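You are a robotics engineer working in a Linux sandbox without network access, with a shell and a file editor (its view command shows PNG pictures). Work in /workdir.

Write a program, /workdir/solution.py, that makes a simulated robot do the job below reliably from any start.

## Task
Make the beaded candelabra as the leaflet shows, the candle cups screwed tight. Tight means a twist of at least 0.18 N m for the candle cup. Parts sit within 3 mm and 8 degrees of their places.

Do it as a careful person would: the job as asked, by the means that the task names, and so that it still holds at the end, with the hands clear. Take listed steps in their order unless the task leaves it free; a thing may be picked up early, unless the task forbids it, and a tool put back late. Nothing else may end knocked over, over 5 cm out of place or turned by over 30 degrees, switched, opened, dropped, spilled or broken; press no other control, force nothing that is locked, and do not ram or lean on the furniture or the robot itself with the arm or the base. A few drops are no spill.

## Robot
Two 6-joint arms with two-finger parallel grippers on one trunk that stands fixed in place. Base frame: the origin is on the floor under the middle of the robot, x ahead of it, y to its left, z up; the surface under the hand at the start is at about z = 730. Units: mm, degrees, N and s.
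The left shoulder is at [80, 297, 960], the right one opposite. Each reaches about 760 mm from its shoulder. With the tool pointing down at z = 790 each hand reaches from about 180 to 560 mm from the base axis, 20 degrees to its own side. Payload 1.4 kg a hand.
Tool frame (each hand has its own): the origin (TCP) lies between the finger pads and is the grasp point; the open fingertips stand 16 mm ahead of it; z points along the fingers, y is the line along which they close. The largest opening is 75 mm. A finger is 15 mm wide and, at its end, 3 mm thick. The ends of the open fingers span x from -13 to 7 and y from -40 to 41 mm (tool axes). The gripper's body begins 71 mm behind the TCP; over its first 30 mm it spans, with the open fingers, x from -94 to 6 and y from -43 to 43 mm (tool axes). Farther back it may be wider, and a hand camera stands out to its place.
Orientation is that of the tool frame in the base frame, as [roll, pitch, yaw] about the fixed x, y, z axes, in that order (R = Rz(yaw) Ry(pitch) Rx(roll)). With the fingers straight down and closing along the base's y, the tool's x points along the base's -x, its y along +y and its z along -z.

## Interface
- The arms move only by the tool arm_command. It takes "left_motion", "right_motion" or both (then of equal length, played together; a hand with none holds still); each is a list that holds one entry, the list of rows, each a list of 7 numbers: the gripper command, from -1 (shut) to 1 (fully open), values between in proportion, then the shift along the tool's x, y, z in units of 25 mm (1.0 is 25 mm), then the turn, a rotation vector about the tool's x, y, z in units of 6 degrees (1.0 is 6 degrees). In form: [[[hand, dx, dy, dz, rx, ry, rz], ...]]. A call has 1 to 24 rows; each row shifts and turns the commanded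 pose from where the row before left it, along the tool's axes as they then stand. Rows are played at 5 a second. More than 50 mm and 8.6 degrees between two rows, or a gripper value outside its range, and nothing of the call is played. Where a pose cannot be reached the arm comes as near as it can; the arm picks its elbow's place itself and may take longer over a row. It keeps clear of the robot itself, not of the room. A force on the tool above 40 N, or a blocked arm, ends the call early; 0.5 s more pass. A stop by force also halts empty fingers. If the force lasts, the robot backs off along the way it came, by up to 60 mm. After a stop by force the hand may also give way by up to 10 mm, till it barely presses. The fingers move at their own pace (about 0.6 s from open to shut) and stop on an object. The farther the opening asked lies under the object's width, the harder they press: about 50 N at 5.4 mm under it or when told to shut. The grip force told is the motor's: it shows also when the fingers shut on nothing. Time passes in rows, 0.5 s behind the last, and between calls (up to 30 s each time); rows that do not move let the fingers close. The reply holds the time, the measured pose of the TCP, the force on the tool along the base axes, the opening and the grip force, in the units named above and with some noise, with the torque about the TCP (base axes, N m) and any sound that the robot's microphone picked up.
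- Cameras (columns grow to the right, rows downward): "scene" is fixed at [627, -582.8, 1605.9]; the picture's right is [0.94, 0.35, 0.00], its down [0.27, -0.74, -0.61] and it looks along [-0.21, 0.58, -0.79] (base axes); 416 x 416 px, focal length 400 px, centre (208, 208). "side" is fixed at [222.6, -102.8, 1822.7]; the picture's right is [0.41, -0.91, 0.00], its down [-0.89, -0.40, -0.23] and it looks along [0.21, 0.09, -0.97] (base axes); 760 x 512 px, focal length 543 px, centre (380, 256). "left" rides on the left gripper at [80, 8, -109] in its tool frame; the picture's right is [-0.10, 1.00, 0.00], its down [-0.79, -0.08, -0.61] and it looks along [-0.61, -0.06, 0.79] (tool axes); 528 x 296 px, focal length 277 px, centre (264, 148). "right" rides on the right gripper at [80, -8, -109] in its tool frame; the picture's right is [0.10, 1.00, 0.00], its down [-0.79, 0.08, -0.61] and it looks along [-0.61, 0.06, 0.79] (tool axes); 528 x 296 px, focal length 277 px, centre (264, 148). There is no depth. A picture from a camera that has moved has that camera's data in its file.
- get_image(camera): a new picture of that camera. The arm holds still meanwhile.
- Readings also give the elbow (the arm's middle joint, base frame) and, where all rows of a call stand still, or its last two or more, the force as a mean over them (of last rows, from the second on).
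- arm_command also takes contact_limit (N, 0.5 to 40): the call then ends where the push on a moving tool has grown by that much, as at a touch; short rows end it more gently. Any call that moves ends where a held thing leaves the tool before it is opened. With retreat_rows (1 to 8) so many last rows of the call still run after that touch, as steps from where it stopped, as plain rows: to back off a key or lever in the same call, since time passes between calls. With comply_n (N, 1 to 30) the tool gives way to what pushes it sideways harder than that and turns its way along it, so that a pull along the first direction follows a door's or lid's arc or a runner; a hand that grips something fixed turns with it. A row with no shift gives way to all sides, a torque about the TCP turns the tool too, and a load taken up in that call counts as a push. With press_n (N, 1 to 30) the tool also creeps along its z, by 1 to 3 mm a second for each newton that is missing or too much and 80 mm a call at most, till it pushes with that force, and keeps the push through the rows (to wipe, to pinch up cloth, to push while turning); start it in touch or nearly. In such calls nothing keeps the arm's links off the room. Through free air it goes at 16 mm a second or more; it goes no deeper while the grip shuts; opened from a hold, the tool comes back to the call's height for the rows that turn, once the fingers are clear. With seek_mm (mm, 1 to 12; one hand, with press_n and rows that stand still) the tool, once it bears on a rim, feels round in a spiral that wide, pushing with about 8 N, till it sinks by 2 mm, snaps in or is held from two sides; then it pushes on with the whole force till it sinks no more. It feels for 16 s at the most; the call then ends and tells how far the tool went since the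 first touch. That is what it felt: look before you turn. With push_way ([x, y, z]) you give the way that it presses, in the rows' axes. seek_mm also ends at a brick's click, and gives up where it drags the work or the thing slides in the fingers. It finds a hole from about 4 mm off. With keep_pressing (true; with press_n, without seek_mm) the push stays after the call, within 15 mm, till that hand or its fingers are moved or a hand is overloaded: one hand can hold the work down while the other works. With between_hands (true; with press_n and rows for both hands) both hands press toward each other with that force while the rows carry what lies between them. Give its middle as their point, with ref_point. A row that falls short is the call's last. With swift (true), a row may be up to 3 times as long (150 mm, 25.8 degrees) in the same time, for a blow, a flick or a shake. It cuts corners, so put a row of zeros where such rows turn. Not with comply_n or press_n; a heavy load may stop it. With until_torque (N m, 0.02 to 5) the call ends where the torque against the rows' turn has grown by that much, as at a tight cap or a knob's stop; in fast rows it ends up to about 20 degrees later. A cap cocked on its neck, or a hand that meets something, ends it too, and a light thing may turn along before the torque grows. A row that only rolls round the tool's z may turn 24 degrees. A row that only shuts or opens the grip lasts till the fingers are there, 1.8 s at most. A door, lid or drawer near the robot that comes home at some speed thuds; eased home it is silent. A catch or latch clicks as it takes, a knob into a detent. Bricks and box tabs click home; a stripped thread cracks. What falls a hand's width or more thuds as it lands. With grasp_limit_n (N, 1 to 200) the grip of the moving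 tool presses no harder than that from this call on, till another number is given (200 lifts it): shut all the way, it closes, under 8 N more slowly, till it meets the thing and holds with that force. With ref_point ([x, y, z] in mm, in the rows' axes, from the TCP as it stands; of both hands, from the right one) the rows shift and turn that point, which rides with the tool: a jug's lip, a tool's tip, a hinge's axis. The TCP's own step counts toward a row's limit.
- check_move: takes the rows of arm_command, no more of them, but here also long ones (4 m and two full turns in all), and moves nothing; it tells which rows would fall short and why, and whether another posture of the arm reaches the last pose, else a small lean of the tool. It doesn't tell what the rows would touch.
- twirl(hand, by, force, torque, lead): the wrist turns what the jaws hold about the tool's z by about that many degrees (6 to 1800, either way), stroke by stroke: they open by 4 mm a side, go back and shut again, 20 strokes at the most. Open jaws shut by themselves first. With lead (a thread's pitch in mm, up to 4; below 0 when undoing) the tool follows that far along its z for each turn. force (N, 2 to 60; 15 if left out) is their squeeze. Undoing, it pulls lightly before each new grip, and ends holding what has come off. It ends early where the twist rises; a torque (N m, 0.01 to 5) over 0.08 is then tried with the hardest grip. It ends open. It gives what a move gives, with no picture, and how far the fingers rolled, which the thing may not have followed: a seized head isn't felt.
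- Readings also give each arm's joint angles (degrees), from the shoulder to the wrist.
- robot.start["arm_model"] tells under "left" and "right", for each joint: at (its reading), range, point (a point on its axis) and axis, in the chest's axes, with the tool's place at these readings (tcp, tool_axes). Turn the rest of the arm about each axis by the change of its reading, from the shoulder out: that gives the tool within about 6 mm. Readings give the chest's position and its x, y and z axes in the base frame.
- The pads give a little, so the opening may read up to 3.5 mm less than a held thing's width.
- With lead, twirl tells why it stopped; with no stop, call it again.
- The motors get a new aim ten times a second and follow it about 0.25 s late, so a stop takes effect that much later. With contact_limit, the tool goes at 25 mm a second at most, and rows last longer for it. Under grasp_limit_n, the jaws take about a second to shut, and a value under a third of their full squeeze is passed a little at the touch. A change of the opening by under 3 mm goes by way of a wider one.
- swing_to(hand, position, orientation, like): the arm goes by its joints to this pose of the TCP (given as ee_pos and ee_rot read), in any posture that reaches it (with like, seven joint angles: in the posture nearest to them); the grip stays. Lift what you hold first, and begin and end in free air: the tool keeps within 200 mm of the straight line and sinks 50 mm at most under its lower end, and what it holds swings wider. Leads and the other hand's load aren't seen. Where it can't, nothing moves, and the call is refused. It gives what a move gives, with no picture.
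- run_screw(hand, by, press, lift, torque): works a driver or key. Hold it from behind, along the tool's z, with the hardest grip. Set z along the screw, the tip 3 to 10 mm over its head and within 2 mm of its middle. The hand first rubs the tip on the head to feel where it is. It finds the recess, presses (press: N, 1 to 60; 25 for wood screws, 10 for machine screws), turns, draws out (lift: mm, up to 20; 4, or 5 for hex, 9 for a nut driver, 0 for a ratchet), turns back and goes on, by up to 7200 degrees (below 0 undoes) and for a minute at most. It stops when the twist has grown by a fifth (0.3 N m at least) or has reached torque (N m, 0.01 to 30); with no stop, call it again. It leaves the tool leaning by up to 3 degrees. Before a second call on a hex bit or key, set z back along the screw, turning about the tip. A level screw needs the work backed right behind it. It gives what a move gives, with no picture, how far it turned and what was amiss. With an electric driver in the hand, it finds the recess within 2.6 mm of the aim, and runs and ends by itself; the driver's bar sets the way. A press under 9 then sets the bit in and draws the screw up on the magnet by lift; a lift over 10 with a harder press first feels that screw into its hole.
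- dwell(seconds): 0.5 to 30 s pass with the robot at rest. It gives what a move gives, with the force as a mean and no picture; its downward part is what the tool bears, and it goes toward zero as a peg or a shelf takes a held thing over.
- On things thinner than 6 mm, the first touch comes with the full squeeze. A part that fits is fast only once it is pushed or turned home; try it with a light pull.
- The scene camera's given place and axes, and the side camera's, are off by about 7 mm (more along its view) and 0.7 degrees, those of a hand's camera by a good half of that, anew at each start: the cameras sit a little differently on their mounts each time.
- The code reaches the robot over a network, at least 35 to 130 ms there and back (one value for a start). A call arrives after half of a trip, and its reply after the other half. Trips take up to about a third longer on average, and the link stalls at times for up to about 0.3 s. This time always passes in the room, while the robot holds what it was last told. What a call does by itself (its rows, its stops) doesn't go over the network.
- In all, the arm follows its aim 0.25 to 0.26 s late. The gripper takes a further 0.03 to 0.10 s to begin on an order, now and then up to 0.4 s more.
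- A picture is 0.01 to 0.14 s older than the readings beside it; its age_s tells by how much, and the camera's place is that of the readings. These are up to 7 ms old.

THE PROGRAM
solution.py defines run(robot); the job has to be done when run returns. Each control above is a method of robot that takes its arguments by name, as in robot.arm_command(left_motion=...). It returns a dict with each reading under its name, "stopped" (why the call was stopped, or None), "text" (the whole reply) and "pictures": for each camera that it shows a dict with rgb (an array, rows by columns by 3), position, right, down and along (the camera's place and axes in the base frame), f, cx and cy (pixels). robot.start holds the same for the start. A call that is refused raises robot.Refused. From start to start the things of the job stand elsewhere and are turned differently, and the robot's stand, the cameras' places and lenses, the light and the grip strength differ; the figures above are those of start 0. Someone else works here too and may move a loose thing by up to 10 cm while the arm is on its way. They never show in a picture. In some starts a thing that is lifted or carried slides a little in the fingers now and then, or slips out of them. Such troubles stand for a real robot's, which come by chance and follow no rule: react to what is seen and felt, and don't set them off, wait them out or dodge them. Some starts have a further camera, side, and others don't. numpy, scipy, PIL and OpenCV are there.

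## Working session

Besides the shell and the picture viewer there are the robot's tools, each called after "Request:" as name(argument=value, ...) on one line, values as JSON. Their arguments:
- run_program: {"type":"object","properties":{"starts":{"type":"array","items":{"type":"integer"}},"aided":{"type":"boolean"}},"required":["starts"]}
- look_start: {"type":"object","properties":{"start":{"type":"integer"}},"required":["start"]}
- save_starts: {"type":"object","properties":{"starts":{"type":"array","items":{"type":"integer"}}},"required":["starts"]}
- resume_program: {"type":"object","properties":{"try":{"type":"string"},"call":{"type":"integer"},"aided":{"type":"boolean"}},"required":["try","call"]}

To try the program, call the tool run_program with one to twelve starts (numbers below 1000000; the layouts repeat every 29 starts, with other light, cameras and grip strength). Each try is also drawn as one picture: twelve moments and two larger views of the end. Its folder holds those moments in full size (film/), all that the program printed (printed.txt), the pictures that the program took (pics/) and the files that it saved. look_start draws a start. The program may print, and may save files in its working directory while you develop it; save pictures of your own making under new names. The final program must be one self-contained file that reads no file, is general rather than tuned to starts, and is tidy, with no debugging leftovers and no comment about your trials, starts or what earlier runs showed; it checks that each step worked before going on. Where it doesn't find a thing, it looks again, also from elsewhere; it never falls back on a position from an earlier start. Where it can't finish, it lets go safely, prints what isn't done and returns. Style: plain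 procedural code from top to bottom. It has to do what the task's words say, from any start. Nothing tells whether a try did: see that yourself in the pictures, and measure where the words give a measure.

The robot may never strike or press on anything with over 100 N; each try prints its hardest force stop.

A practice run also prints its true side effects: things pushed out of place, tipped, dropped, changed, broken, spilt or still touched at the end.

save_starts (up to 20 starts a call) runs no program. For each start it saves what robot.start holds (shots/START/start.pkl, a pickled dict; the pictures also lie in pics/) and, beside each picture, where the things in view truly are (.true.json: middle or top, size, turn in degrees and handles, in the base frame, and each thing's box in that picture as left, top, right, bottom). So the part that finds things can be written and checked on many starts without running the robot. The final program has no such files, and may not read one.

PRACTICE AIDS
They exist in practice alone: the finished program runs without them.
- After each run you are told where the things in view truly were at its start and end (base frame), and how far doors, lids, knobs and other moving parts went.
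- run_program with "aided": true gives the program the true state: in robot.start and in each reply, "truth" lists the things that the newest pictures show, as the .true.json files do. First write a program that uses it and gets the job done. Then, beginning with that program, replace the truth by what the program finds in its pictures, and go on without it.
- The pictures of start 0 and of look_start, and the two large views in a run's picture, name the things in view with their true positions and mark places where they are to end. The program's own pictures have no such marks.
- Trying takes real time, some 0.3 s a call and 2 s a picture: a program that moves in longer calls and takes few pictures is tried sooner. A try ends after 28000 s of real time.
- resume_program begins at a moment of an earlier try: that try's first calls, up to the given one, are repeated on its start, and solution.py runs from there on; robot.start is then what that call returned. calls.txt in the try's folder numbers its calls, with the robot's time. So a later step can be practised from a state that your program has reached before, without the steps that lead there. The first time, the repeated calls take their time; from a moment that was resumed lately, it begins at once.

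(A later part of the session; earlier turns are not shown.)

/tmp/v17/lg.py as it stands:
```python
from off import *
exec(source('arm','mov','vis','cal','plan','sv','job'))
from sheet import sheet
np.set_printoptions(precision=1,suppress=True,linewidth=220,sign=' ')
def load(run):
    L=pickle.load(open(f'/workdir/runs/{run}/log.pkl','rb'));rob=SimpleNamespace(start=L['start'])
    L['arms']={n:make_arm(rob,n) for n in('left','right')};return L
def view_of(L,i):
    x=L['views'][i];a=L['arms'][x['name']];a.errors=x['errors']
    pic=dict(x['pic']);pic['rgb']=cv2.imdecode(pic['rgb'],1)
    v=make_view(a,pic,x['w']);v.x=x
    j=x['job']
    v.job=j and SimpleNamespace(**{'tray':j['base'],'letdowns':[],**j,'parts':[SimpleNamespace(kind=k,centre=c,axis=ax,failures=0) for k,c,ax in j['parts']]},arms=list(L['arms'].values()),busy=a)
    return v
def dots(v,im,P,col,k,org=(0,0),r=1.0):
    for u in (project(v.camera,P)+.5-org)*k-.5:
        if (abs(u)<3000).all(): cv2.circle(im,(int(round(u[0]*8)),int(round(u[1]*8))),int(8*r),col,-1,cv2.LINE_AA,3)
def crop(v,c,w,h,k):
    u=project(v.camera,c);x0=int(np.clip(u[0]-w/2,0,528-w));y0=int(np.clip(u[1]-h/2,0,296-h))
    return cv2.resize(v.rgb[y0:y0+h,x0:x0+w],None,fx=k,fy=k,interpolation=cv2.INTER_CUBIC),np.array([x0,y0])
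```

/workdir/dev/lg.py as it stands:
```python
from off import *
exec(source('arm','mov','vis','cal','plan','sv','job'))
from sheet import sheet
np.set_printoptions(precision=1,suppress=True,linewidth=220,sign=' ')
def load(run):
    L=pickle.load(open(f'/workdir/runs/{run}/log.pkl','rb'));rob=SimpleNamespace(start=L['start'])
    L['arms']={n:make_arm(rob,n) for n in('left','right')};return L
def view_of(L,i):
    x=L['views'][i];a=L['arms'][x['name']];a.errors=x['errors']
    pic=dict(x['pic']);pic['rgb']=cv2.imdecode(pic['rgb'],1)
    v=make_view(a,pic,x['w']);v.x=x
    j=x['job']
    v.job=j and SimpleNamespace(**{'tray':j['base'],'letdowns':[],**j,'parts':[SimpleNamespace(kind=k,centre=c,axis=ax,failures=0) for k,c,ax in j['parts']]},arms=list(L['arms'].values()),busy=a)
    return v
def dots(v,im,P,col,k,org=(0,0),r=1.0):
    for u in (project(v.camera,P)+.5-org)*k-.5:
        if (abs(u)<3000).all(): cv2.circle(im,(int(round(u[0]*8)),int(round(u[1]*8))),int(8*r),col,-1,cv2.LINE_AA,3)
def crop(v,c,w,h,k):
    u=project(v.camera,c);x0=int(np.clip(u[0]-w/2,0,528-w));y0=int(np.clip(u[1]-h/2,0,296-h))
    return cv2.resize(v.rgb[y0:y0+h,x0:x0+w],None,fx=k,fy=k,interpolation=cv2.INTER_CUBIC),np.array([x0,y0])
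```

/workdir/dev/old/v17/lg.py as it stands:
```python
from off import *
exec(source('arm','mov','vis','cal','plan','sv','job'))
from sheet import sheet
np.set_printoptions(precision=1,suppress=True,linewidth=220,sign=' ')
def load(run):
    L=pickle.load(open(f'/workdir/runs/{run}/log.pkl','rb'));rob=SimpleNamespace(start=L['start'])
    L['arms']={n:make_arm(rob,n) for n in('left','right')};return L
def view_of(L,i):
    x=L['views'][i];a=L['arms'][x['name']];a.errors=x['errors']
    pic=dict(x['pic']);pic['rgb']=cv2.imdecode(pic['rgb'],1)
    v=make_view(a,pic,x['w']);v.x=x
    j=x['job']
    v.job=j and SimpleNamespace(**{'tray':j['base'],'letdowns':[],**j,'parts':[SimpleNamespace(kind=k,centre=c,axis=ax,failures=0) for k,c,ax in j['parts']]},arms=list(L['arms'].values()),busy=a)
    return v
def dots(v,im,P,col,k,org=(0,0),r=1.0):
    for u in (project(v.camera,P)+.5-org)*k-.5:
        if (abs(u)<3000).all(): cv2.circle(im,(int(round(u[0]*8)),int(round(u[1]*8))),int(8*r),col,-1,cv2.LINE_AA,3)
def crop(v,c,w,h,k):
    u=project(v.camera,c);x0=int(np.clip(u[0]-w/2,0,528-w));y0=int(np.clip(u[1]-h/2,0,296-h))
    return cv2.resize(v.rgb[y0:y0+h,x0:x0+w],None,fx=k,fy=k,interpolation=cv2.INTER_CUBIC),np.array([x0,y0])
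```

View /workdir/runs/027_start128/film.png

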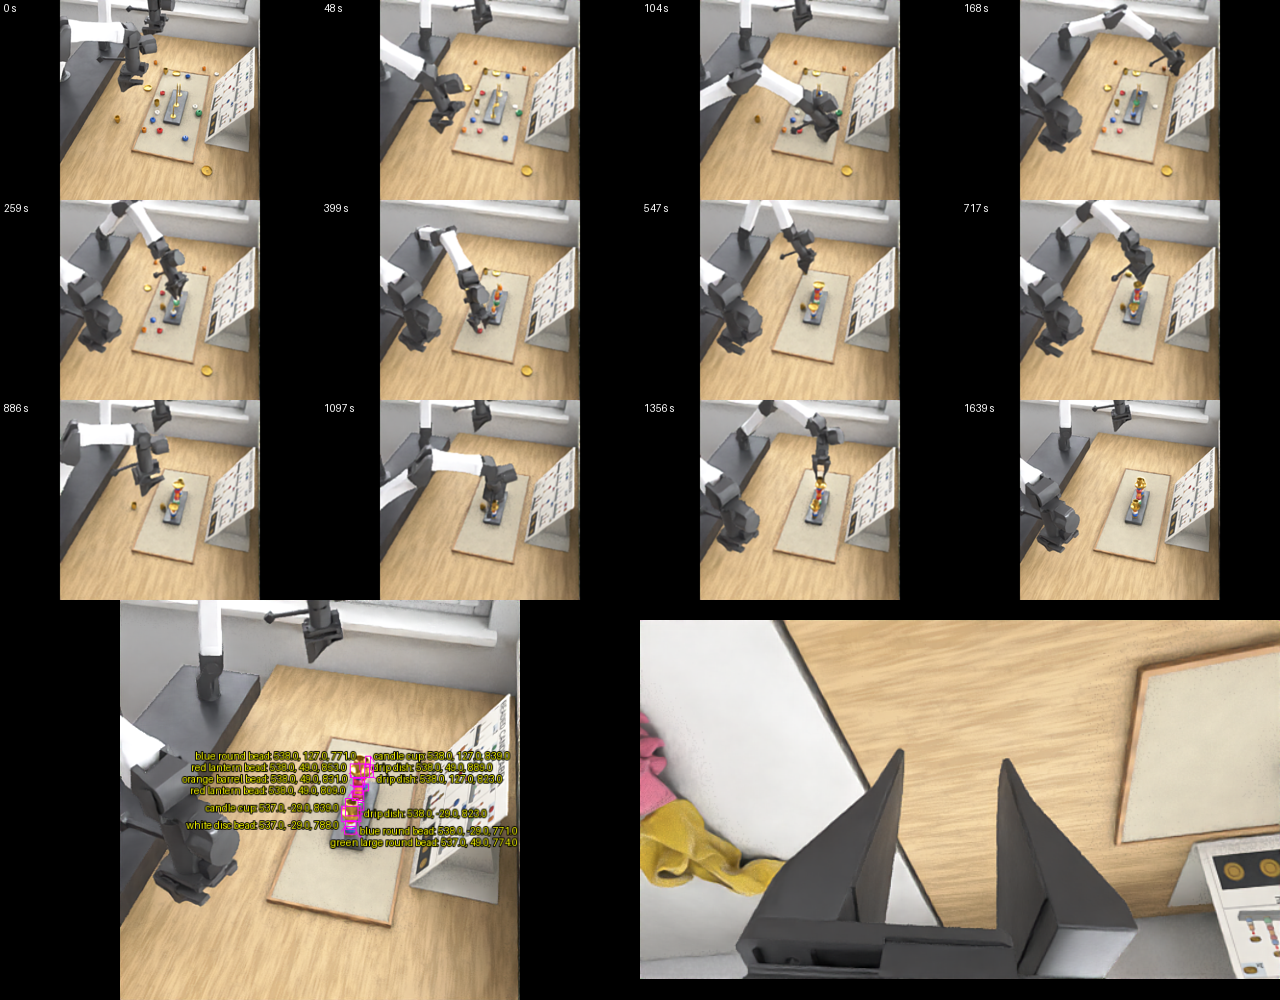

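```bash
cd /workdir; awk '/TIGHTEN/{n++} n>=1 && n<2' runs/027_start128/out.txt | grep -v "stroke\| cup v" | cut -c1-200 | head -120
```

```text
 782.9 #543 TIGHTEN True [0.16, 0.22, 0.2, 0.25, 0.26, 0.29, 0.33, 0.22, 0.33]
 786.2 #546 SCREWED True
 786.2 #547  base v116 x1 0.50 [ 528.1   44.1    0.3] [-3.  -2.5  0. ]
 786.2 #547  seen v116 0.68 0.6 
 786.2 #547 == FIT cup 1 True cpu 40
 786.2 #547 PLAN cup (-1,) None
 786.2 #547 PLAN 2 () None
 786.2 #547 RAKE None
 810.1 #565 SEARCHED [528.6 -33.9 739. ] {} [('cup', array([ 434.2,  284.4,  752. ]), array([ 1.,  0.,  0.]), 0.8)]
 810.1 #565 PLAN cup (-1,) None
 810.1 #565 PLAN cup () left [ 434.2  284.4  752. ] h0 t32 lift 0 cost 15.3 onto None
 813.4 #567  look v125 0.78 moved [-0.9 -2.   1.5] axis [ 1.  0.  0.] 
 817.0 #570  close v126 True [-0.9  1.   2. ]  elbow 128
 821.3 #573  take [ 7.9 -0.   3.9] w 26.6 [(26.9, 11.0), (26.6, 54.4)]
 821.3 #574  held v127 0.98 [ 8.3  0.2  3.2] lean [57.3 -0. ] 
 821.3 #574 PUT (array([308. ,  -4.9, 750.1]), -110, array([-0.4, -0.9,  0. ]))
 826.4 #577  held v128 0.95 [ 8.6  0.2  2.8] lean [-19.5 -53.9] 
 830.0 #579   stop sink<put_down stopped in row 6 (left hand): the force on the tool changed by as much as was asked; the comman p [308.4  -5.9 753. ] F [1.6, -1.0, 0.8] w 26.2
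 832.2 #581 PLAN cup (-1,) None
 832.2 #581 PLAN cup () right [310.5  -0.5 743. ] h70 t47 lift 0 cost 1.6 onto None
 841.2 #585  look v129 1.01 moved [ 1.4 -4.3  1.7] axis [-0.3 -0.9  0. ] 
 844.8 #588  close v130 True [-0.8 -0.6  1.3]  elbow 142
 849.1 #591  take [-2.  0. 11.] w 26.6 [(26.9, 12.3), (26.6, 54.2)]
 849.1 #592  held v131 1.10 [ 2.4 -0.1 14.2] lean [-18.8 -51.7] 
 849.1 #592 PUT (array([ 326.9,    9.2,  759.3]), 108, array([-0. ,  0.1,  1. ]))
 853.8 #595  held v132 1.03 [ 2.4 -0.  14.1] lean [-1.  5.] 
 860.2 #599 PLAN cup (-1,) right [332.8  -2.5 748. ] h47 t32 lift 0 cost 0.2 onto 30
 864.8 #602  look v133 1.01 moved [-3.4  7.5  0.1] axis [ 0.  0.  1.] 
 864.8 #602  take None []
 864.8 #602 PLAN cup (-1,) right [ 329.4    5.   748.1] h61 t32 lift 0 cost 0.3 onto 30
 866.5 #604  look v134 1.02 moved [ 1.8  0.4 -1. ] axis [ 0.  0.  1.] 
 870.2 #607  close v135 True [ 0.4  0.3  0.3]  elbow 122
 875.3 #610   stop withdraw<take stopped in row 3 (right hand): the held thing left the tool; the commanded pose is now the meas p [323.1  -9.  800. ] F [-0.9, -1.4, -0.6] w 0.0
 875.3 #610  take [  5.1   0.   11.2] w 0.0 [(26.9, 9.0), (26.2, 53.3)]
 887.4 #621 SEARCHED [528.1 -34.4 739. ] {} [('cup', array([323.8,  -2.8, 748. ]), array([ 0.,  0.,  1.]), 0.78)]
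 887.4 #621 PLAN cup (-1,) right [323.8  -2.8 748. ] h60 t32 lift 0 cost 0.3 onto 42
 890.4 #623  look v139 1.04 moved [ 1.8  1.  -0.3] axis [ 0.  0.  1.] 
 894.1 #626  close v140 True [ 0.5  1.2 -0.2]  elbow 125
 898.6 #629  take [  5.4   0.   10.8] w 25.6 [(26.2, 7.3), (25.6, 52.4)]
 902.6 #633  held v141 0.91 [  6.5   0.1  10.2] lean [ 0.6  0.4] 
 902.6 #633  rod 0.47 [ 0.3  3.9  0.7] hl [ 2.8  2.7  0.7]
 909.2 #637   stop feel_for_tip<thread stopped in row 3 (right hand): the force on the tool changed by as much as was asked; the comma p [527.2 -28.2 860.4] F [2.6, 1.2, 2.5] w 25.6
 909.2 #637  FEEL cup False [ 0.   2.4 -1.9] F [2.6, 1.2, 2.5]
 910.4 #638  CAUGHT False [ 1.3  0.9  3.4]
 912.0 #641  held v142 1.03 [  6.3   0.1  10. ] lean [ 1.5  1.4] 
 912.0 #641  rod 0.49 [ 1.9  1.6  1.1] hl [ 2.5 -0.1  1.1]
 918.3 #645  FEEL cup True [-1.  -0.1 -9.3] F [-0.1, 0.8, 5.6]
 926.7 #651  base v143 x1 0.48 [ 531.6   47.1    0.3] [ 0.5  0.5  0. ]
 926.7 #651  seen v143 0.77 4.0 
1112.3 #740   stop turn_cup<screw stopped in row 15 (right hand): the torque grew by the amount asked; the commanded pose is now  p [528.5 -29.8 851.1] F [-1.4, -0.7, 0.2] w 26.6
```

```bash
cd /workdir; grep -n -B4 " take None" runs/027_start128/out.txt | cut -c1-190 | awk -F'[-:]' '$1<260 || $1>400' | head -70; cat dev/w16.py
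```

```text
153- 550.6 #401  take [  5.8   0.   12. ] w 0.0 [(26.2, 7.5), (25.6, 53.4)]
154- 562.3 #412 SEARCHED [ 528.5  124.9  739. ] {} [('cup', array([ 462.9,   30.9,  752.2]), array([ 0.5, -0.9,  0. ]), 0.86)]
155- 562.3 #412 PLAN cup (1,) left [ 432.6   36.7  756.7] h-11 t38 lift 0 cost 1.4 onto -8
156- 566.3 #415  look v93 0.83 moved [26.  -3.2 -1.8] axis [ 0.7 -0.7  0. ] 
157: 566.3 #415  take None []
--
225- 849.1 #592 PUT (array([ 326.9,    9.2,  759.3]), 108, array([-0. ,  0.1,  1. ]))
226- 853.8 #595  held v132 1.03 [ 2.4 -0.  14.1] lean [-1.  5.] 
227- 860.2 #599 PLAN cup (-1,) right [332.8  -2.5 748. ] h47 t32 lift 0 cost 0.2 onto 30
228- 864.8 #602  look v133 1.01 moved [-3.4  7.5  0.1] axis [ 0.  0.  1.] 
229: 864.8 #602  take None []
--
--
--
from lg import *
# usage: w16 run:i,j ...  whole views, turned upright
ims=[]
for a in sys.argv[1:]:
    run,idx=a.split(':');L=load(run)
    for i in map(int,idx.split(',')):
        v=view_of(L,i);im=v.rgb[::-1,::-1,].copy()[:, 64:464]
        cv2.putText(im,f'{run[9:]}:{i}',(3,14),0,.5,(255,0,255),2);ims.append(im)
sheet(ims,min(4,len(ims)),1)
```

```bash
cd /workdir; awk '/TIGHTEN/{n++} n>=2 && n<3' runs/027_start128/out.txt | grep -v "stroke\| cup v" | cut -c1-200 | head -120; sed -n 140,175p runs/027_start128/out.txt | cut -c1-200
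```

```text
1127.7 #752 TIGHTEN True [0.21, 0.19, 0.23, 0.27, 0.28, 0.3, 0.35]
1130.9 #755 SCREWED True
1130.9 #756  base v157 x1 0.46 [ 530.1   49.6    0.8] [-1.   3.   0.5]
1130.9 #756  seen v157 0.75 0.5 
1130.9 #756 == FIT cup -1 True cpu 54
1130.9 #756 PLAN cup (0,) None
1130.9 #756 PLAN cup () right [ 463.2   28.7  752.1] h30 t38 lift 0 cost 16.3 onto None
1136.8 #760  look v158 0.80 moved [ 1.   5.4 -1. ] axis [ 0.9 -0.5  0. ] 
1136.8 #760  take None []
1136.8 #760 PLAN cup (0,) None
1136.8 #760 PLAN cup () left [ 464.1   34.1  751.1] h-30 t43 lift 0 cost 18.8 onto None
1147.4 #765  look v159 0.63 moved [-3.4 -3.6  4.1] axis [ 0.5 -0.9  0. ] 
1147.4 #765  take None []
1147.4 #765 PLAN cup (0,) None
1147.4 #765 PLAN cup () right [ 460.8   30.6  755.2] h30 t50 lift 0 cost 17.2 onto None
1157.8 #770  look v160 0.82 moved [ 2.3  1.8 -3.9] axis [ 0.9 -0.5  0. ] 
1157.8 #770  take None []
1157.8 #770 PLAN cup (0,) None
1157.8 #770 PLAN cup () left [ 463.    32.4  751.4] h-30 t43 lift 0 cost 20.0 onto None
1168.3 #775  look v161 0.73 moved [-2.3 -3.2  3. ] axis [ 0.5 -0.9  0. ] 
1168.3 #775  take None []
1168.3 #775 PLAN cup (0,) None
1168.3 #775 PLAN cup () right [ 460.8   29.1  754.4] h30 t38 lift 0 cost 17.6 onto None
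1178.6 #780  look v162 0.81 moved [ 0.9  3.9 -2.3] axis [ 0.9 -0.5  0. ] 
1178.6 #780  take None []
1178.6 #780 PLAN cup (0,) None
1178.6 #780 PLAN cup () right [ 461.7   33.   752.1] h60 t38 lift 0 cost 20.4 onto None
1181.5 #782  look v163 0.61 moved [ 3.5  0.3 -0.9] axis [ 0.7 -0.7  0. ] 
1187.8 #788  close v164 True [ 4.1 -0.6  1.5]  elbow 92
1192.1 #791  take [ 0.5  0.   3.8] w 25.9 [(26.6, 10.3), (25.9, 53.4)]
1192.1 #792  held v165 0.63 [ 1.3  6.4  0.5] lean [ 30.3 -43.9] 
1192.1 #792 PUT (array([349.5,  -6.5, 747.6]), -14, array([-0.7, -0.7, -0.2]))
1196.6 #795  held v166 0.68 [ 2.7  6.5 -0.8] lean [-39.3 -39.8] 
1200.6 #797   stop sink<put_down stopped in row 6 (right hand): the force on the tool changed by as much as was asked; the comma p [351.2  -8.5 747.4] F [0.2, -0.5, 1.9] w 25.9
1203.0 #799 PLAN cup (0,) None
1203.0 #799 PLAN cup () right [350.1  -1.6 746.5] h45 t53 lift 0 cost 5.0 onto None
1207.3 #802  look v167 0.67 moved [ 1.1 -3.8 -2.7] axis [ 0.  1.  0.] 
1207.3 #802  take None []
1207.3 #802 PLAN cup (0,) None
1207.3 #802 PLAN cup () left [351.2  -5.3 743.8] h270 t47 lift 0 cost 2.6 onto None
1216.0 #806  look v168 0.74 moved [-0.1 -4.4 -2.4] axis [-0.9 -0.5  0. ] 
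1216.0 #806  take None []
1216.0 #806 PLAN cup (0,) None
1216.0 #806 PLAN cup () right [351.1  -9.8 741.4] h30 t47 lift 0 cost 1.5 onto None
1223.9 #809  look v169 0.64 moved [ 3.1  6.6  1.7] axis [ 0.  1.  0.] 
1223.9 #809  take None []
1223.9 #809 PLAN cup (0,) None
1223.9 #809 PLAN cup () left [354.3  -3.2 743.1] h270 t47 lift 0 cost 4.6 onto None
1231.7 #812  look v170 0.70 moved [-3.6 -5.1 -1.4] axis [-0.9 -0.5  0. ] 
1231.7 #812  take None []
1231.7 #812 PLAN cup (0,) None
1231.7 #812 PLAN cup () right [350.7  -8.3 741.7] h30 t47 lift 0 cost 3.5 onto None
1239.6 #815  look v171 0.57 moved [ 3.9  4.3  2.3] axis [ 0.3  1.   0. ] 
1239.6 #815  take None []
1239.6 #815 PLAN cup (0,) None
1239.6 #815 PLAN cup () left [354.6  -4.  744.1] h255 t43 lift 0 cost 3.7 onto None
1247.8 #818  look v172 0.79 moved [-3.4 -1.7 -0.7] axis [-1.  -0.3  0. ] 
1247.8 #818  take None []
1247.8 #818 PLAN cup (0,) None
1247.8 #818 PLAN cup () right [351.1  -5.7 743.3] h15 t47 lift 0 cost 1.9 onto None
1256.2 #821  look v173 0.74 moved [ 4.2  2.1  0.9] axis [-1.   0.3  0. ] 
1256.2 #821  take None []
1256.2 #821 PLAN cup (0,) None
1256.2 #821 PLAN cup () left [355.3  -3.6 744.2] h345 t47 lift 0 cost 2.0 onto None
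1263.9 #824  look v174 0.80 moved [ 2.  -3.5  0.8] axis [-1.   0.3  0. ] 
1269.3 #829  close v175 True [-0.8  0.1  3.3]  elbow 128
1273.1 #832  take [-1.  0. 11.] w 25.9 [(26.9, 7.4), (25.9, 53.6)]
1273.1 #833  held v176 0.97 [ 2.4 -0.2 13.8] lean [-52.5  12. ] 
1273.1 #833 PUT (array([306.9,  -9. , 759.2]), -110, array([-0.1, -0.1,  1. ]))
1278.5 #836  held v177 1.01 [-1.   1.2  7.8] lean [ 1.1  5.9] 
1278.5 #837  held v178 1.06 [ 0.1  0.   8.5] lean [ 0.9  5.5] 
1278.5 #837 PUT (array([308.4,  -4.4, 755.6]), -110, array([ 0. ,  0.1,  1. ]))
1280.3 #839  held v179 1.00 [ 0.1 -0.1  8.5] lean [ 1.4  5.1] 
1286.6 #843 PLAN cup (0,) left [311.8  -0.4 748. ] h-50 t32 lift 0 cost 0.2 onto -28
1291.0 #846  look v180 0.98 moved [ 5.4  5.  -1.3] axis [ 0.  0.  1.] 
1291.0 #846  take None []
1291.0 #846 PLAN cup (0,) left [ 317.2    4.6  746.7] h-37 t32 lift 0 cost 0.3 onto -28
1293.4 #848  look v181 0.97 moved [-0.6 -0.3  0.1] axis [ 0.  0.  1.] 
1297.1 #851  close v182 True [-3.1  0.8  2.1]  elbow 127
1301.4 #854  take [ 4.3 -0.  12.1] w 26.2 [(26.9, 10.5), (26.2, 53.0)]
1306.0 #858  held v183 0.77 [ 4.1 -0.  12.1] lean [ 1.9 -2.4] 
1306.0 #858  rod 0.48 [ 4.1  0.5  1.7] hl [ 3.5  2.3  1.7]
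1312.5 #862  FEEL cup True [ 2.3 -0.4 -8.8] F [0.5, 0.9, 7.0]
1323.0 #868  base v184 x1 0.48 [537.6  48.6  -0.7] [ 6.5  2.  -1. ]
1323.0 #868  seen v184 0.79 5.2 
1590.0 #985  base v200 x1 0.48 [ 535.1   47.1    0.8] [ 4.   0.5  0.5]
1596.3 #988   stop turn_cup<screw stopped in row 9 (left hand): the torque grew by the amount asked; the commanded pose is now th p [ 531.2   47.   913.5] F [-1.5, 1.5, 0.6] w 26.6
 510.3 #370 PLAN dish (0,) left [ 475.   311.4  743.9] h52 t32 lift 0 cost 3.2 onto -28
 516.5 #374  look v84 1.05 moved [-1.7  0.   1.2] axis [ 0.  0.  1.] 
 519.9 #377  close v85 True [ 0.2  0.2  0.6]  elbow 108
 523.7 #380  take [  4.    0.   11.1] w 43.8 [(44.5, 10.8), (43.8, 55.7)]
 528.7 #384  held v86 0.94 [ 2.9 -0.  12.3] lean [-1.6  0.6] 
 528.7 #384  rod 0.58 [-0.6 -0.7  0.1] hl [-0.2 -0.9  0.1]
 535.0 #388  FEEL dish True [  0.3  -0.6 -10.5] F [1.4, -0.9, -0.5]
 538.1 #392  seen v87 1.02 0.5 
 538.1 #392 == FIT dish 0 True cpu 31
 538.1 #392 PLAN cup (1,) left [ 414.7  298.3  756.9] h-0 t32 lift 0 cost 0.2 onto -20
 541.8 #395  look v88 1.07 moved [ 2.  -0.4 -1.1] axis [ 0.  0.  1.] 
 545.5 #398  close v89 True [ 0.   0.2  1.2]  elbow 133
 550.6 #401   stop withdraw<take stopped in row 3 (left hand): the held thing left the tool; the commanded pose is now the measu p [ 401.7  298.4  808.7] F [-0.2, 0.4, -0.3] w 0.0
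 550.6 #401  take [  5.8   0.   12. ] w 0.0 [(26.2, 7.5), (25.6, 53.4)]
 562.3 #412 SEARCHED [ 528.5  124.9  739. ] {} [('cup', array([ 462.9,   30.9,  752.2]), array([ 0.5, -0.9,  0. ]), 0.86)]
 562.3 #412 PLAN cup (1,) left [ 432.6   36.7  756.7] h-11 t38 lift 0 cost 1.4 onto -8
 566.3 #415  look v93 0.83 moved [26.  -3.2 -1.8] axis [ 0.7 -0.7  0. ] 
 566.3 #415  take None []
 566.3 #415 PLAN cup (1,) left [ 277.6 -109.9  748. ] h-62 t32 lift 0 cost 0.2 onto -8
 570.0 #418  look v94 1.02 moved [ 1.6 -0.2 -0.4] axis [ 0.  0.  1.] 
 573.6 #421  close v95 True [-0.2  0.1  0.4]  elbow 106
 577.9 #424  take [  5.5   0.   11.6] w 16.6 [(26.6, 7.0), (25.9, 52.9)]
 578.9 #425   stop travel<thread stopped in row 3 (left hand): the held thing left the tool; the commanded pose is now the measu p [273.1 -99.1 817.5] F [-0.3, -0.5, 1.1] w 0.0
 589.9 #434 SEARCHED [273.1 -99.1 739. ] {} [('cup', array([269.3, -98.4, 747.6]), array([ 0.,  0.,  1.]), 0.94)]
 589.9 #434 PLAN cup (1,) left [269.3 -98.4 747.6] h-62 t32 lift 0 cost 0.2 onto -32
 598.6 #438  look v99 1.03 moved [ 0.6 -0.4 -0.1] axis [ 0.  0.  1.] 
 602.2 #441  close v100 True [ 0.3  1.   2.4]  elbow 110
 606.9 #444  take [ 6.2 -0.  11.9] w 25.9 [(26.6, 9.3), (25.9, 51.9)]
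 613.1 #449  held v101 0.88 [ 6.1 -0.1 11.4] lean [ 2.2 -1.2] 
 613.1 #449  rod 0.51 [-1.7 -1.2  0.8] hl [-0.8 -1.9  0.8]
 619.8 #453   stop feel_for_tip<thread stopped in row 3 (left hand): the force on the tool changed by as much as was asked; the comman p [ 528.5  122.8  855.3] F [-1.6, 0.8, 0.0] w 25.9
 619.8 #453  FEEL cup True [ 0.  -0.8 -7.9] F [-1.6, 0.8, 0.0]
 622.8 #454  stroke t32 to -97 at -95 [-0.7 -0.   2.3] F [1.3, 1.2, 4.7] M [0.1, 0.37, 0.01] 25.9
 629.7 #459  base v102 x1 0.49 [ 531.1   46.6    0.3] [ 0.  0.  0.]
 629.7 #459  seen v102 0.76 4.6 
 631.5 #461  cup v103 (array([ 0.5, -2. ,  3. ]), array([ 1.2, -1.7,  0. ]))
```

```bash
cd /workdir; cat dev/vis.py
```

```text
# ---------------------------------------------------------------- shapes

HOLE_RADIUS = 3.7


def ball(radius, height):
    return [(np.sqrt(radius ** 2 - z ** 2), z) for z in np.linspace(-height / 2, height / 2, 9)]


def shape(colour, *solids, marks=None, hold=0):
    """A thing of revolution: convex solids of (radius, height) rings, the circles seen on its face,
    and the height at which the fingers take it."""
    rings = np.array([ring for solid in solids for ring in solid], float)
    return SimpleNamespace(colour=colour, solids=solids, rings=rings, radius=rings[:, 0].max(), half=rings[-1, 1],
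                           marks=[(HOLE_RADIUS, rings[-1, 1])] if marks is None else marks, hold=hold)


SHAPES = {
    "blue": shape("blue", ball(13.3, 21)),
    "green": shape("green", ball(16.3, 26)),
    "red": shape("red", [(7.5, -10), (13.7, -4.3), (13.7, 4.3), (7.5, 10)]),
    "orange": shape("orange", [(6.9, -12), (10.1, -9.4), (10.1, 9.4), (6.9, 12)], hold=3),
    "white": shape("white", [(10.8, -6), (12.4, -4.7), (12.4, 4.7), (10.8, 6)], hold=1),
    "dish": shape("brass", [(19, -5), (21.8, -4), (21.8, 4), (19, 5)], hold=1.5,
                  marks=[(20.5, 5), (HOLE_RADIUS, -2.5)]),
    "cup": shape("brass", [(7.2, -18), (7.2, -2)], [(13, -3), (13, 18)], marks=[(11.3, 18)], hold=6),
    "collar": shape("brass", [(13.5, -1.5), (13.5, 1.5)], marks=[]),
}
ROUND, FLAT = ("blue", "green", "red"), ("white", "dish")
CIRCLE = np.array([[np.cos(a), np.sin(a), 0] for a in np.linspace(0, 2 * np.pi, 48, endpoint=False)])
# One finger and its slide in the tool frame; y counts outward from the pad.
FINGER = np.array([[6, 0, 15], [6, 2, 15], [-5, 0, 15], [6, 7, -10], [6, 24, -56], [6, 24, -70], [6, 0, -70],
                   [-42, 0, -34], [-60, 0, -38], [-60, 24, -70]], float)
SLIDE = np.array(list(itertools.product((7, -70), (-36, 24), (-64, -85))), float)
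FOCAL, PRINCIPAL = 277.0, np.array([263.5, 147.5])


def frame_of(axis):
    """A rotation that takes the vertical to this axis."""
    across = CROSS[2] @ axis
    size = np.linalg.norm(across)
    return turn((across / size if size > 1e-9 else np.array([1.0, 0, 0])) * np.degrees(np.arctan2(size, axis[2])))


def lean_of(kind, axis):
    """Degrees by which a part is off upright; a bead's two ends are alike."""
    return np.degrees(np.arccos(np.clip(axis[2] if SHAPES[kind].colour == "brass" else abs(axis[2]), -1, 1)))


def rest_height(kind, axis):
    """Height of a part's middle over its lowest point."""
    return (SHAPES[kind].rings @ [np.hypot(axis[0], axis[1]), -axis[2]]).max()


def project(camera, points):
    local = (points - camera[0]) @ camera[1]
    return local[..., :2] / np.maximum(local[..., 2:], 1) * FOCAL + PRINCIPAL


def on_level(camera, pixel, height):
    way = np.append((pixel - PRINCIPAL) / FOCAL, 1) @ camera[1].T
    return camera[0] + way * (height - camera[0][2]) / min(way[2], -0.05)


def along_polygon(corners, count):
    """Evenly spaced points on an open polygon, and its direction at them."""
    length = np.append(0, np.cumsum(np.linalg.norm(np.diff(corners, axis=0), axis=1)))
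    at = np.linspace(0, length[-1], 2 * count + 1)
    points = np.stack([np.interp(at, length, column) for column in corners.T], -1)
    return points[1::2], points[2::2] - points[:-1:2]


def inside_hull(hull, pixels, margin):
    sides = np.roll(hull, -1, 0) - hull
    outward = sides[:, ::-1] * [1, -1] / (np.linalg.norm(sides, axis=1, keepdims=True) + 1e-9)
    return (pixels @ outward.T - (hull * outward).sum(1) < -margin).all(1)


def hulls_of(camera, solids, centre, axis=UP):
    """The points of each solid that bound it in the camera's picture."""
    ring = CIRCLE @ frame_of(axis).T
    clouds = [np.concatenate([centre + r * ring + z * axis for r, z in solid]) for solid in solids]
    return [cloud[cv2.convexHull(project(camera, cloud).astype(np.float32), returnPoints=False)[:, 0]]
            for cloud in clouds]


def silhouette(camera, hulls, covers=()):
    """Points and directions of the outer edge of these hulls, as far as no cover hides it."""
    flat = [project(camera, hull) for hull in [*hulls, *covers]]
    pieces = []
    for index, hull in enumerate(hulls):
        points, ways = along_polygon(np.vstack([hull, hull[:1]]), 48)
        pixels, shown = project(camera, points), np.ones(len(points), bool)
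        for other in flat[:index] + flat[index + 1:]:
            shown &= ~inside_hull(other, pixels, -0.7)
        pieces.append((points[shown], ways[shown]))
    return [np.concatenate(column) for column in zip(*pieces)]


def outline(camera, kind, centre, axis=UP):
    """Points and directions of a part's silhouette, then the same for the marks on its face."""
    form = SHAPES[kind]
    if form.colour != "brass" and axis @ (camera[0] - centre) < 0:
        axis = -axis
    ring = CIRCLE @ frame_of(axis).T
    marks = [(np.zeros((0, 3)), np.zeros((0, 3)))]
    for r, z in form.marks:
        sight = camera[0] - centre - z * axis
        if sight @ axis / np.linalg.norm(sight) > (0.15 if z > 0 else 0.45):
            marks.append(along_polygon(centre + z * axis + r * np.vstack([ring, ring[:1]]), 16))
    return (silhouette(camera, hulls_of(camera, form.solids, centre, axis)),
            [np.concatenate(column) for column in zip(*marks)])


# ---------------------------------------------------------------- pictures

def hand_camera(arm):
    """The hand's camera in its tool frame."""
    return arm.mount[0] + arm.errors[20:23], arm.mount[1] @ turn(arm.errors[23:26])


def finger_points(points, opening, side):
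    return (points + [0, opening / 2, 0]) * [1, side, 1]


def blot(view, pixels):
    """Leave the convex patch around these pixels out of all matching."""
    cv2.fillConvexPoly(view.free, cv2.convexHull(np.round(pixels).astype(np.int32)), 0)


def settle_view(view):
    """Bring a view's camera and the mask of the gripper up to the arm's newest calibration."""
    arm = view.arm
    view.camera = camera_pose(arm, view.q, arm.errors)
    view.tool = true_pose(arm, view.q, arm.errors)
    view.free = np.ones(view.rgb.shape[:2], np.float32)
    for side, solid in itertools.product((1, -1), (FINGER, SLIDE)):
        blot(view, project(hand_camera(arm), finger_points(solid, view.opening, side)))
    view.free = cv2.erode(view.free, np.ones((3, 3)))


def slopes_of(image):
    """Products of a picture's colour gradients, from which the slope in any direction follows."""
    contrast = (image - 0.5 * image.mean(2, keepdims=True)) / np.median(image[:110])
    dx, dy = (cv2.Scharr(contrast, cv2.CV_32F, *order) / 32 for order in ((1, 0), (0, 1)))
    return np.dstack([(dx * dx).sum(2), (dx * dy).sum(2), (dy * dy).sum(2)])


def make_view(arm, picture, opening):
    """A hand camera's picture, with its colours reckoned against the grey of the fingers."""
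    place, axes = given_camera(picture)
    R = axes @ arm.mount[1].T
    view = SimpleNamespace(arm=arm, q=inverse(arm, place - R @ arm.mount[0], R), rgb=picture["rgb"], opening=opening)
    settle_view(view)
    smooth = cv2.GaussianBlur(view.rgb.astype(np.float32), (0, 0), 0.7)
    log = np.log(smooth + 8)
    tone = np.dstack([log[..., 0] - log[..., 1], log[..., 1] - log[..., 2], log.mean(2)])
    grey = tone[cv2.dilate(view.free, np.ones((11, 11))) == 0]
    view.tone = tone - np.median(grey[grey[:, 2] < np.percentile(grey[:, 2], 75)], 0)
    view.slopes = slopes_of(smooth)
    return view


def take_view(arm):
    picture = arm.robot.get_image(camera=arm.name)["pictures"][arm.name]
    return make_view(arm, picture, width(arm))


def likeness(tone, colour):
    """From 0 to 1, how well tones (log red/green, log green/blue, log brightness) fit a colour."""
    a, b, light = np.moveaxis(tone, -1, 0)
    margins = {
        "blue": lambda: [(-a - b - 0.3) / 0.2, (-b - 0.15) / 0.15],
        "green": lambda: [(-a - 0.2) / 0.15, (b - 0.05) / 0.15],
        "red": lambda: [(a - 0.33) / 0.2, (0.3 * a - b) / 0.15],
        "orange": lambda: [(a - 0.28) / 0.12, (b - 0.38) / 0.15, (2.6 * a - 0.05 - b) / 0.2, (b - 0.6 * a) / 0.15],
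        "white": lambda: [(0.06 - b) / 0.08, (b + 0.12) / 0.1, (light - 0.6) / 0.3],
        "pale": lambda: [(light - 2 * np.abs(b + 0.1) - 0.7) / 1.6],
        "brass": lambda: [(b - 2.2 * a - 0.1) / 0.2, (a + 0.1) / 0.1, (b - 0.2) / 0.15],
        "slate": lambda: [(0.03 - b) / 0.06, (b + 0.25) / 0.1, (0.9 - light) / 0.2],
    }[colour]()
    return np.clip(0.5 + np.min(margins, 0), 0, 1)


def sample(image, pixels):
    flat = pixels.reshape(len(pixels), -1, 2).astype(np.float32)
    return cv2.remap(image, flat, None, cv2.INTER_LINEAR).reshape(pixels.shape[:-1] + image.shape[2:])


def drawn(camera, points, ways):
    """Pixels of edge points and the edge's normals there."""
    pixels = project(camera, points)
    along = project(camera, points + 0.01 * ways) - pixels
    return pixels, along[:, ::-1] * [1, -1] / (np.linalg.norm(along, axis=1, keepdims=True) + 1e-12)


def edge_strength(view, pixels, normals):
    """Slope of the picture across and along edges with these normals; pixels is (edge, place, 2)."""
    xx, xy, yy = np.moveaxis(sample(view.slopes, pixels), -1, 0)
    nx, ny = normals[:, :1], normals[:, 1:]
    across = np.maximum(xx * nx * nx + 2 * xy * nx * ny + yy * ny * ny, 0)
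    return np.sqrt(across), np.sqrt(np.maximum(xx + yy - across, 0))


def edge_score(view, pixels, normals, seen=1.0):
    across, along = edge_strength(view, pixels, normals)
    weight = seen * np.ones_like(across)
    return (weight * (across - along) / (across + along + 0.02)).sum(0) / (weight.sum(0) + 2)


def shifts_within(reach):
    steps = np.arange(-np.ceil(reach), np.ceil(reach) + 1)
    grid = np.stack(np.meshgrid(steps, steps), -1).reshape(-1, 2)
    return grid[np.linalg.norm(grid, axis=1) <= reach + 0.5]


def shifted(view, centre, shift):
    """The place at the same depth that shows this many pixels away."""
    depth = (centre - view.camera[0]) @ view.camera[1][:, 2]
    return centre + view.camera[1][:, :2] @ shift * depth / FOCAL


def darkness(view, kind, rims):
    """How much darker than the face round it a bead's hole shows; rims is (point on the hole's rim, place, 2)."""
    middle, (scale, share) = rims.mean(0), (2, 30) if kind == "white" else (1.8, 0)
    face, hole = (sample(view.tone, middle + size * (rims - middle))[..., 2] for size in (scale, 0.3))
    return (np.percentile(face, share, axis=0) - hole.mean(0)) * sample(view.free, rims).min(0)


def hole_axis(view, kind, centre):
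    """The axis of a bead at this place that puts its hole on the darkest spot."""
    toward = (view.camera[0] - centre) / np.linalg.norm(view.camera[0] - centre)
    frames = frame_of(toward) @ turn(np.pad(3 * shifts_within(25), ((0, 0), (0, 1))))
    rims = centre + np.einsum("nij,pj->pni", frames, HOLE_RADIUS * CIRCLE[::3] + SHAPES[kind].half * UP)
    return frames[darkness(view, kind, project(view.camera, rims)).argmax(), :, 2]


def match(view, kind, centre, axis=UP, reach=4):
    """Best score of a part within reach mm of a place, and where it has it; None if it can't be seen there."""
    middle, depth = project(view.camera, centre), (centre - view.camera[0]) @ view.camera[1][:, 2]
    if depth < 60 or (np.abs(middle - PRINCIPAL) > PRINCIPAL).any():
        return None
    edge, marks = outline(view.camera, kind, centre, axis)
    pixels, normals = drawn(view.camera, *edge)
    shifts = shifts_within(reach * FOCAL / depth)
    seen = sample(view.free, pixels[:, None] + shifts)
    if seen.mean() < 0.5:
        return None
    score = edge_score(view, pixels[:, None] + shifts, normals, seen)
    face = score / 2
    if len(marks[0]):
        spots, across = drawn(view.camera, *marks)
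        spots = spots[:, None] + shifts
        face = edge_score(view, spots, across, sample(view.free, spots))
    score = 0.75 * score + 0.25 * face
    # White is too like the tray's colour to count for much, so there the dark hole counts the more.
    hole_weight, *weights = (0.3, 0.15, 0.1, -0.15) if kind == "white" else (0.15, 0.3, 0.2, -0.5)
    if SHAPES[kind].colour != "brass" and len(marks[0]):
        score += hole_weight * np.clip(darkness(view, kind, spots) / 0.5, 0, 1)
    size = np.linalg.norm(pixels - middle, axis=1).mean()
    bands = (pixels - 0.2 * size * normals, (pixels + middle) / 2, pixels + (2 + 0.1 * size) * normals)
    for sign, band in zip(weights, bands):
        spots = band[::2, None] + shifts
        seen = sample(view.free, spots)
        score += sign * (seen * likeness(sample(view.tone, spots), SHAPES[kind].colour)).sum(0) / (seen.sum(0) + 1)
    best = np.argmax(score)
    return score[best], shifted(view, centre, shifts[best])


def edge_offsets(view, pixels, normals, reach):
    """How far along its normal each edge point truly lies, and how much that can be trusted."""
    steps = np.arange(-reach, reach + 0.01, 0.25)
    across, along = edge_strength(view, pixels[:, None] + steps[:, None] * normals[:, None], normals)
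    strength = np.maximum(across - 0.7 * along, 0)
    peak = np.argmax(strength * np.exp(-(steps / reach) ** 2), 1)
    top = strength[np.arange(len(peak)), peak]
    weight = np.maximum(strength - 0.6 * top[:, None], 0) * (np.abs(steps - steps[peak][:, None]) < 1.6)
    return (weight * steps).sum(1) / (weight.sum(1) + 1e-9), top / (top + 0.03)


def slides(points, directions=np.eye(3)):
    """How points move for 1 mm along each direction."""
    return directions[:, None] + 0 * points


def spins(points, pivot, axes=np.eye(3)):
    """How points move for 1 degree about each axis."""
    return np.cross(np.radians(axes)[:, None], points - pivot)


def fit_edges(view, points, ways, motions, spread):
    """Least-squares amounts of some motions that lay edge points on the picture's edges,
    and the information matrix of the picture about those amounts."""
    amounts, prior = np.zeros(len(motions)), np.diag(1 / np.square(spread))
    for reach in (3, 2, 2):
        moved = points + np.tensordot(amounts, motions, 1)
        pixels, normals = drawn(view.camera, moved, ways)
        slope = np.einsum("mpd,pd->pm", project(view.camera, moved + 0.1 * motions) - pixels, normals) / 0.1
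        offsets, trust = edge_offsets(view, pixels, normals, reach)
        trust *= sample(view.free, pixels[:, None])[:, 0]
        step = np.zeros(len(motions))
        for scale in (3, 1, 0.6, 0.6):
            weight = trust / (1 + ((offsets - slope @ step) / scale) ** 2)
            information = slope.T * weight @ slope
            step = np.linalg.solve(information + prior, slope.T @ (weight * offsets) - prior @ amounts)
        amounts += step
    return amounts, information


def sighting(view, kind, centre, axis=UP, reach=4):
    """A part as one view shows it near a place: score, middle, and the information about that middle."""
    found = match(view, kind, centre, axis, reach)
    if found is None:
        return None
    score, centre = found
    points, ways = outline(view.camera, kind, centre, axis)[0]
    step, information = fit_edges(view, points, ways, slides(points), [15, 15, 15])
    return SimpleNamespace(view=view, kind=kind, score=score, centre=centre + step, information=information,
                           pixel=project(view.camera, centre + step))
```

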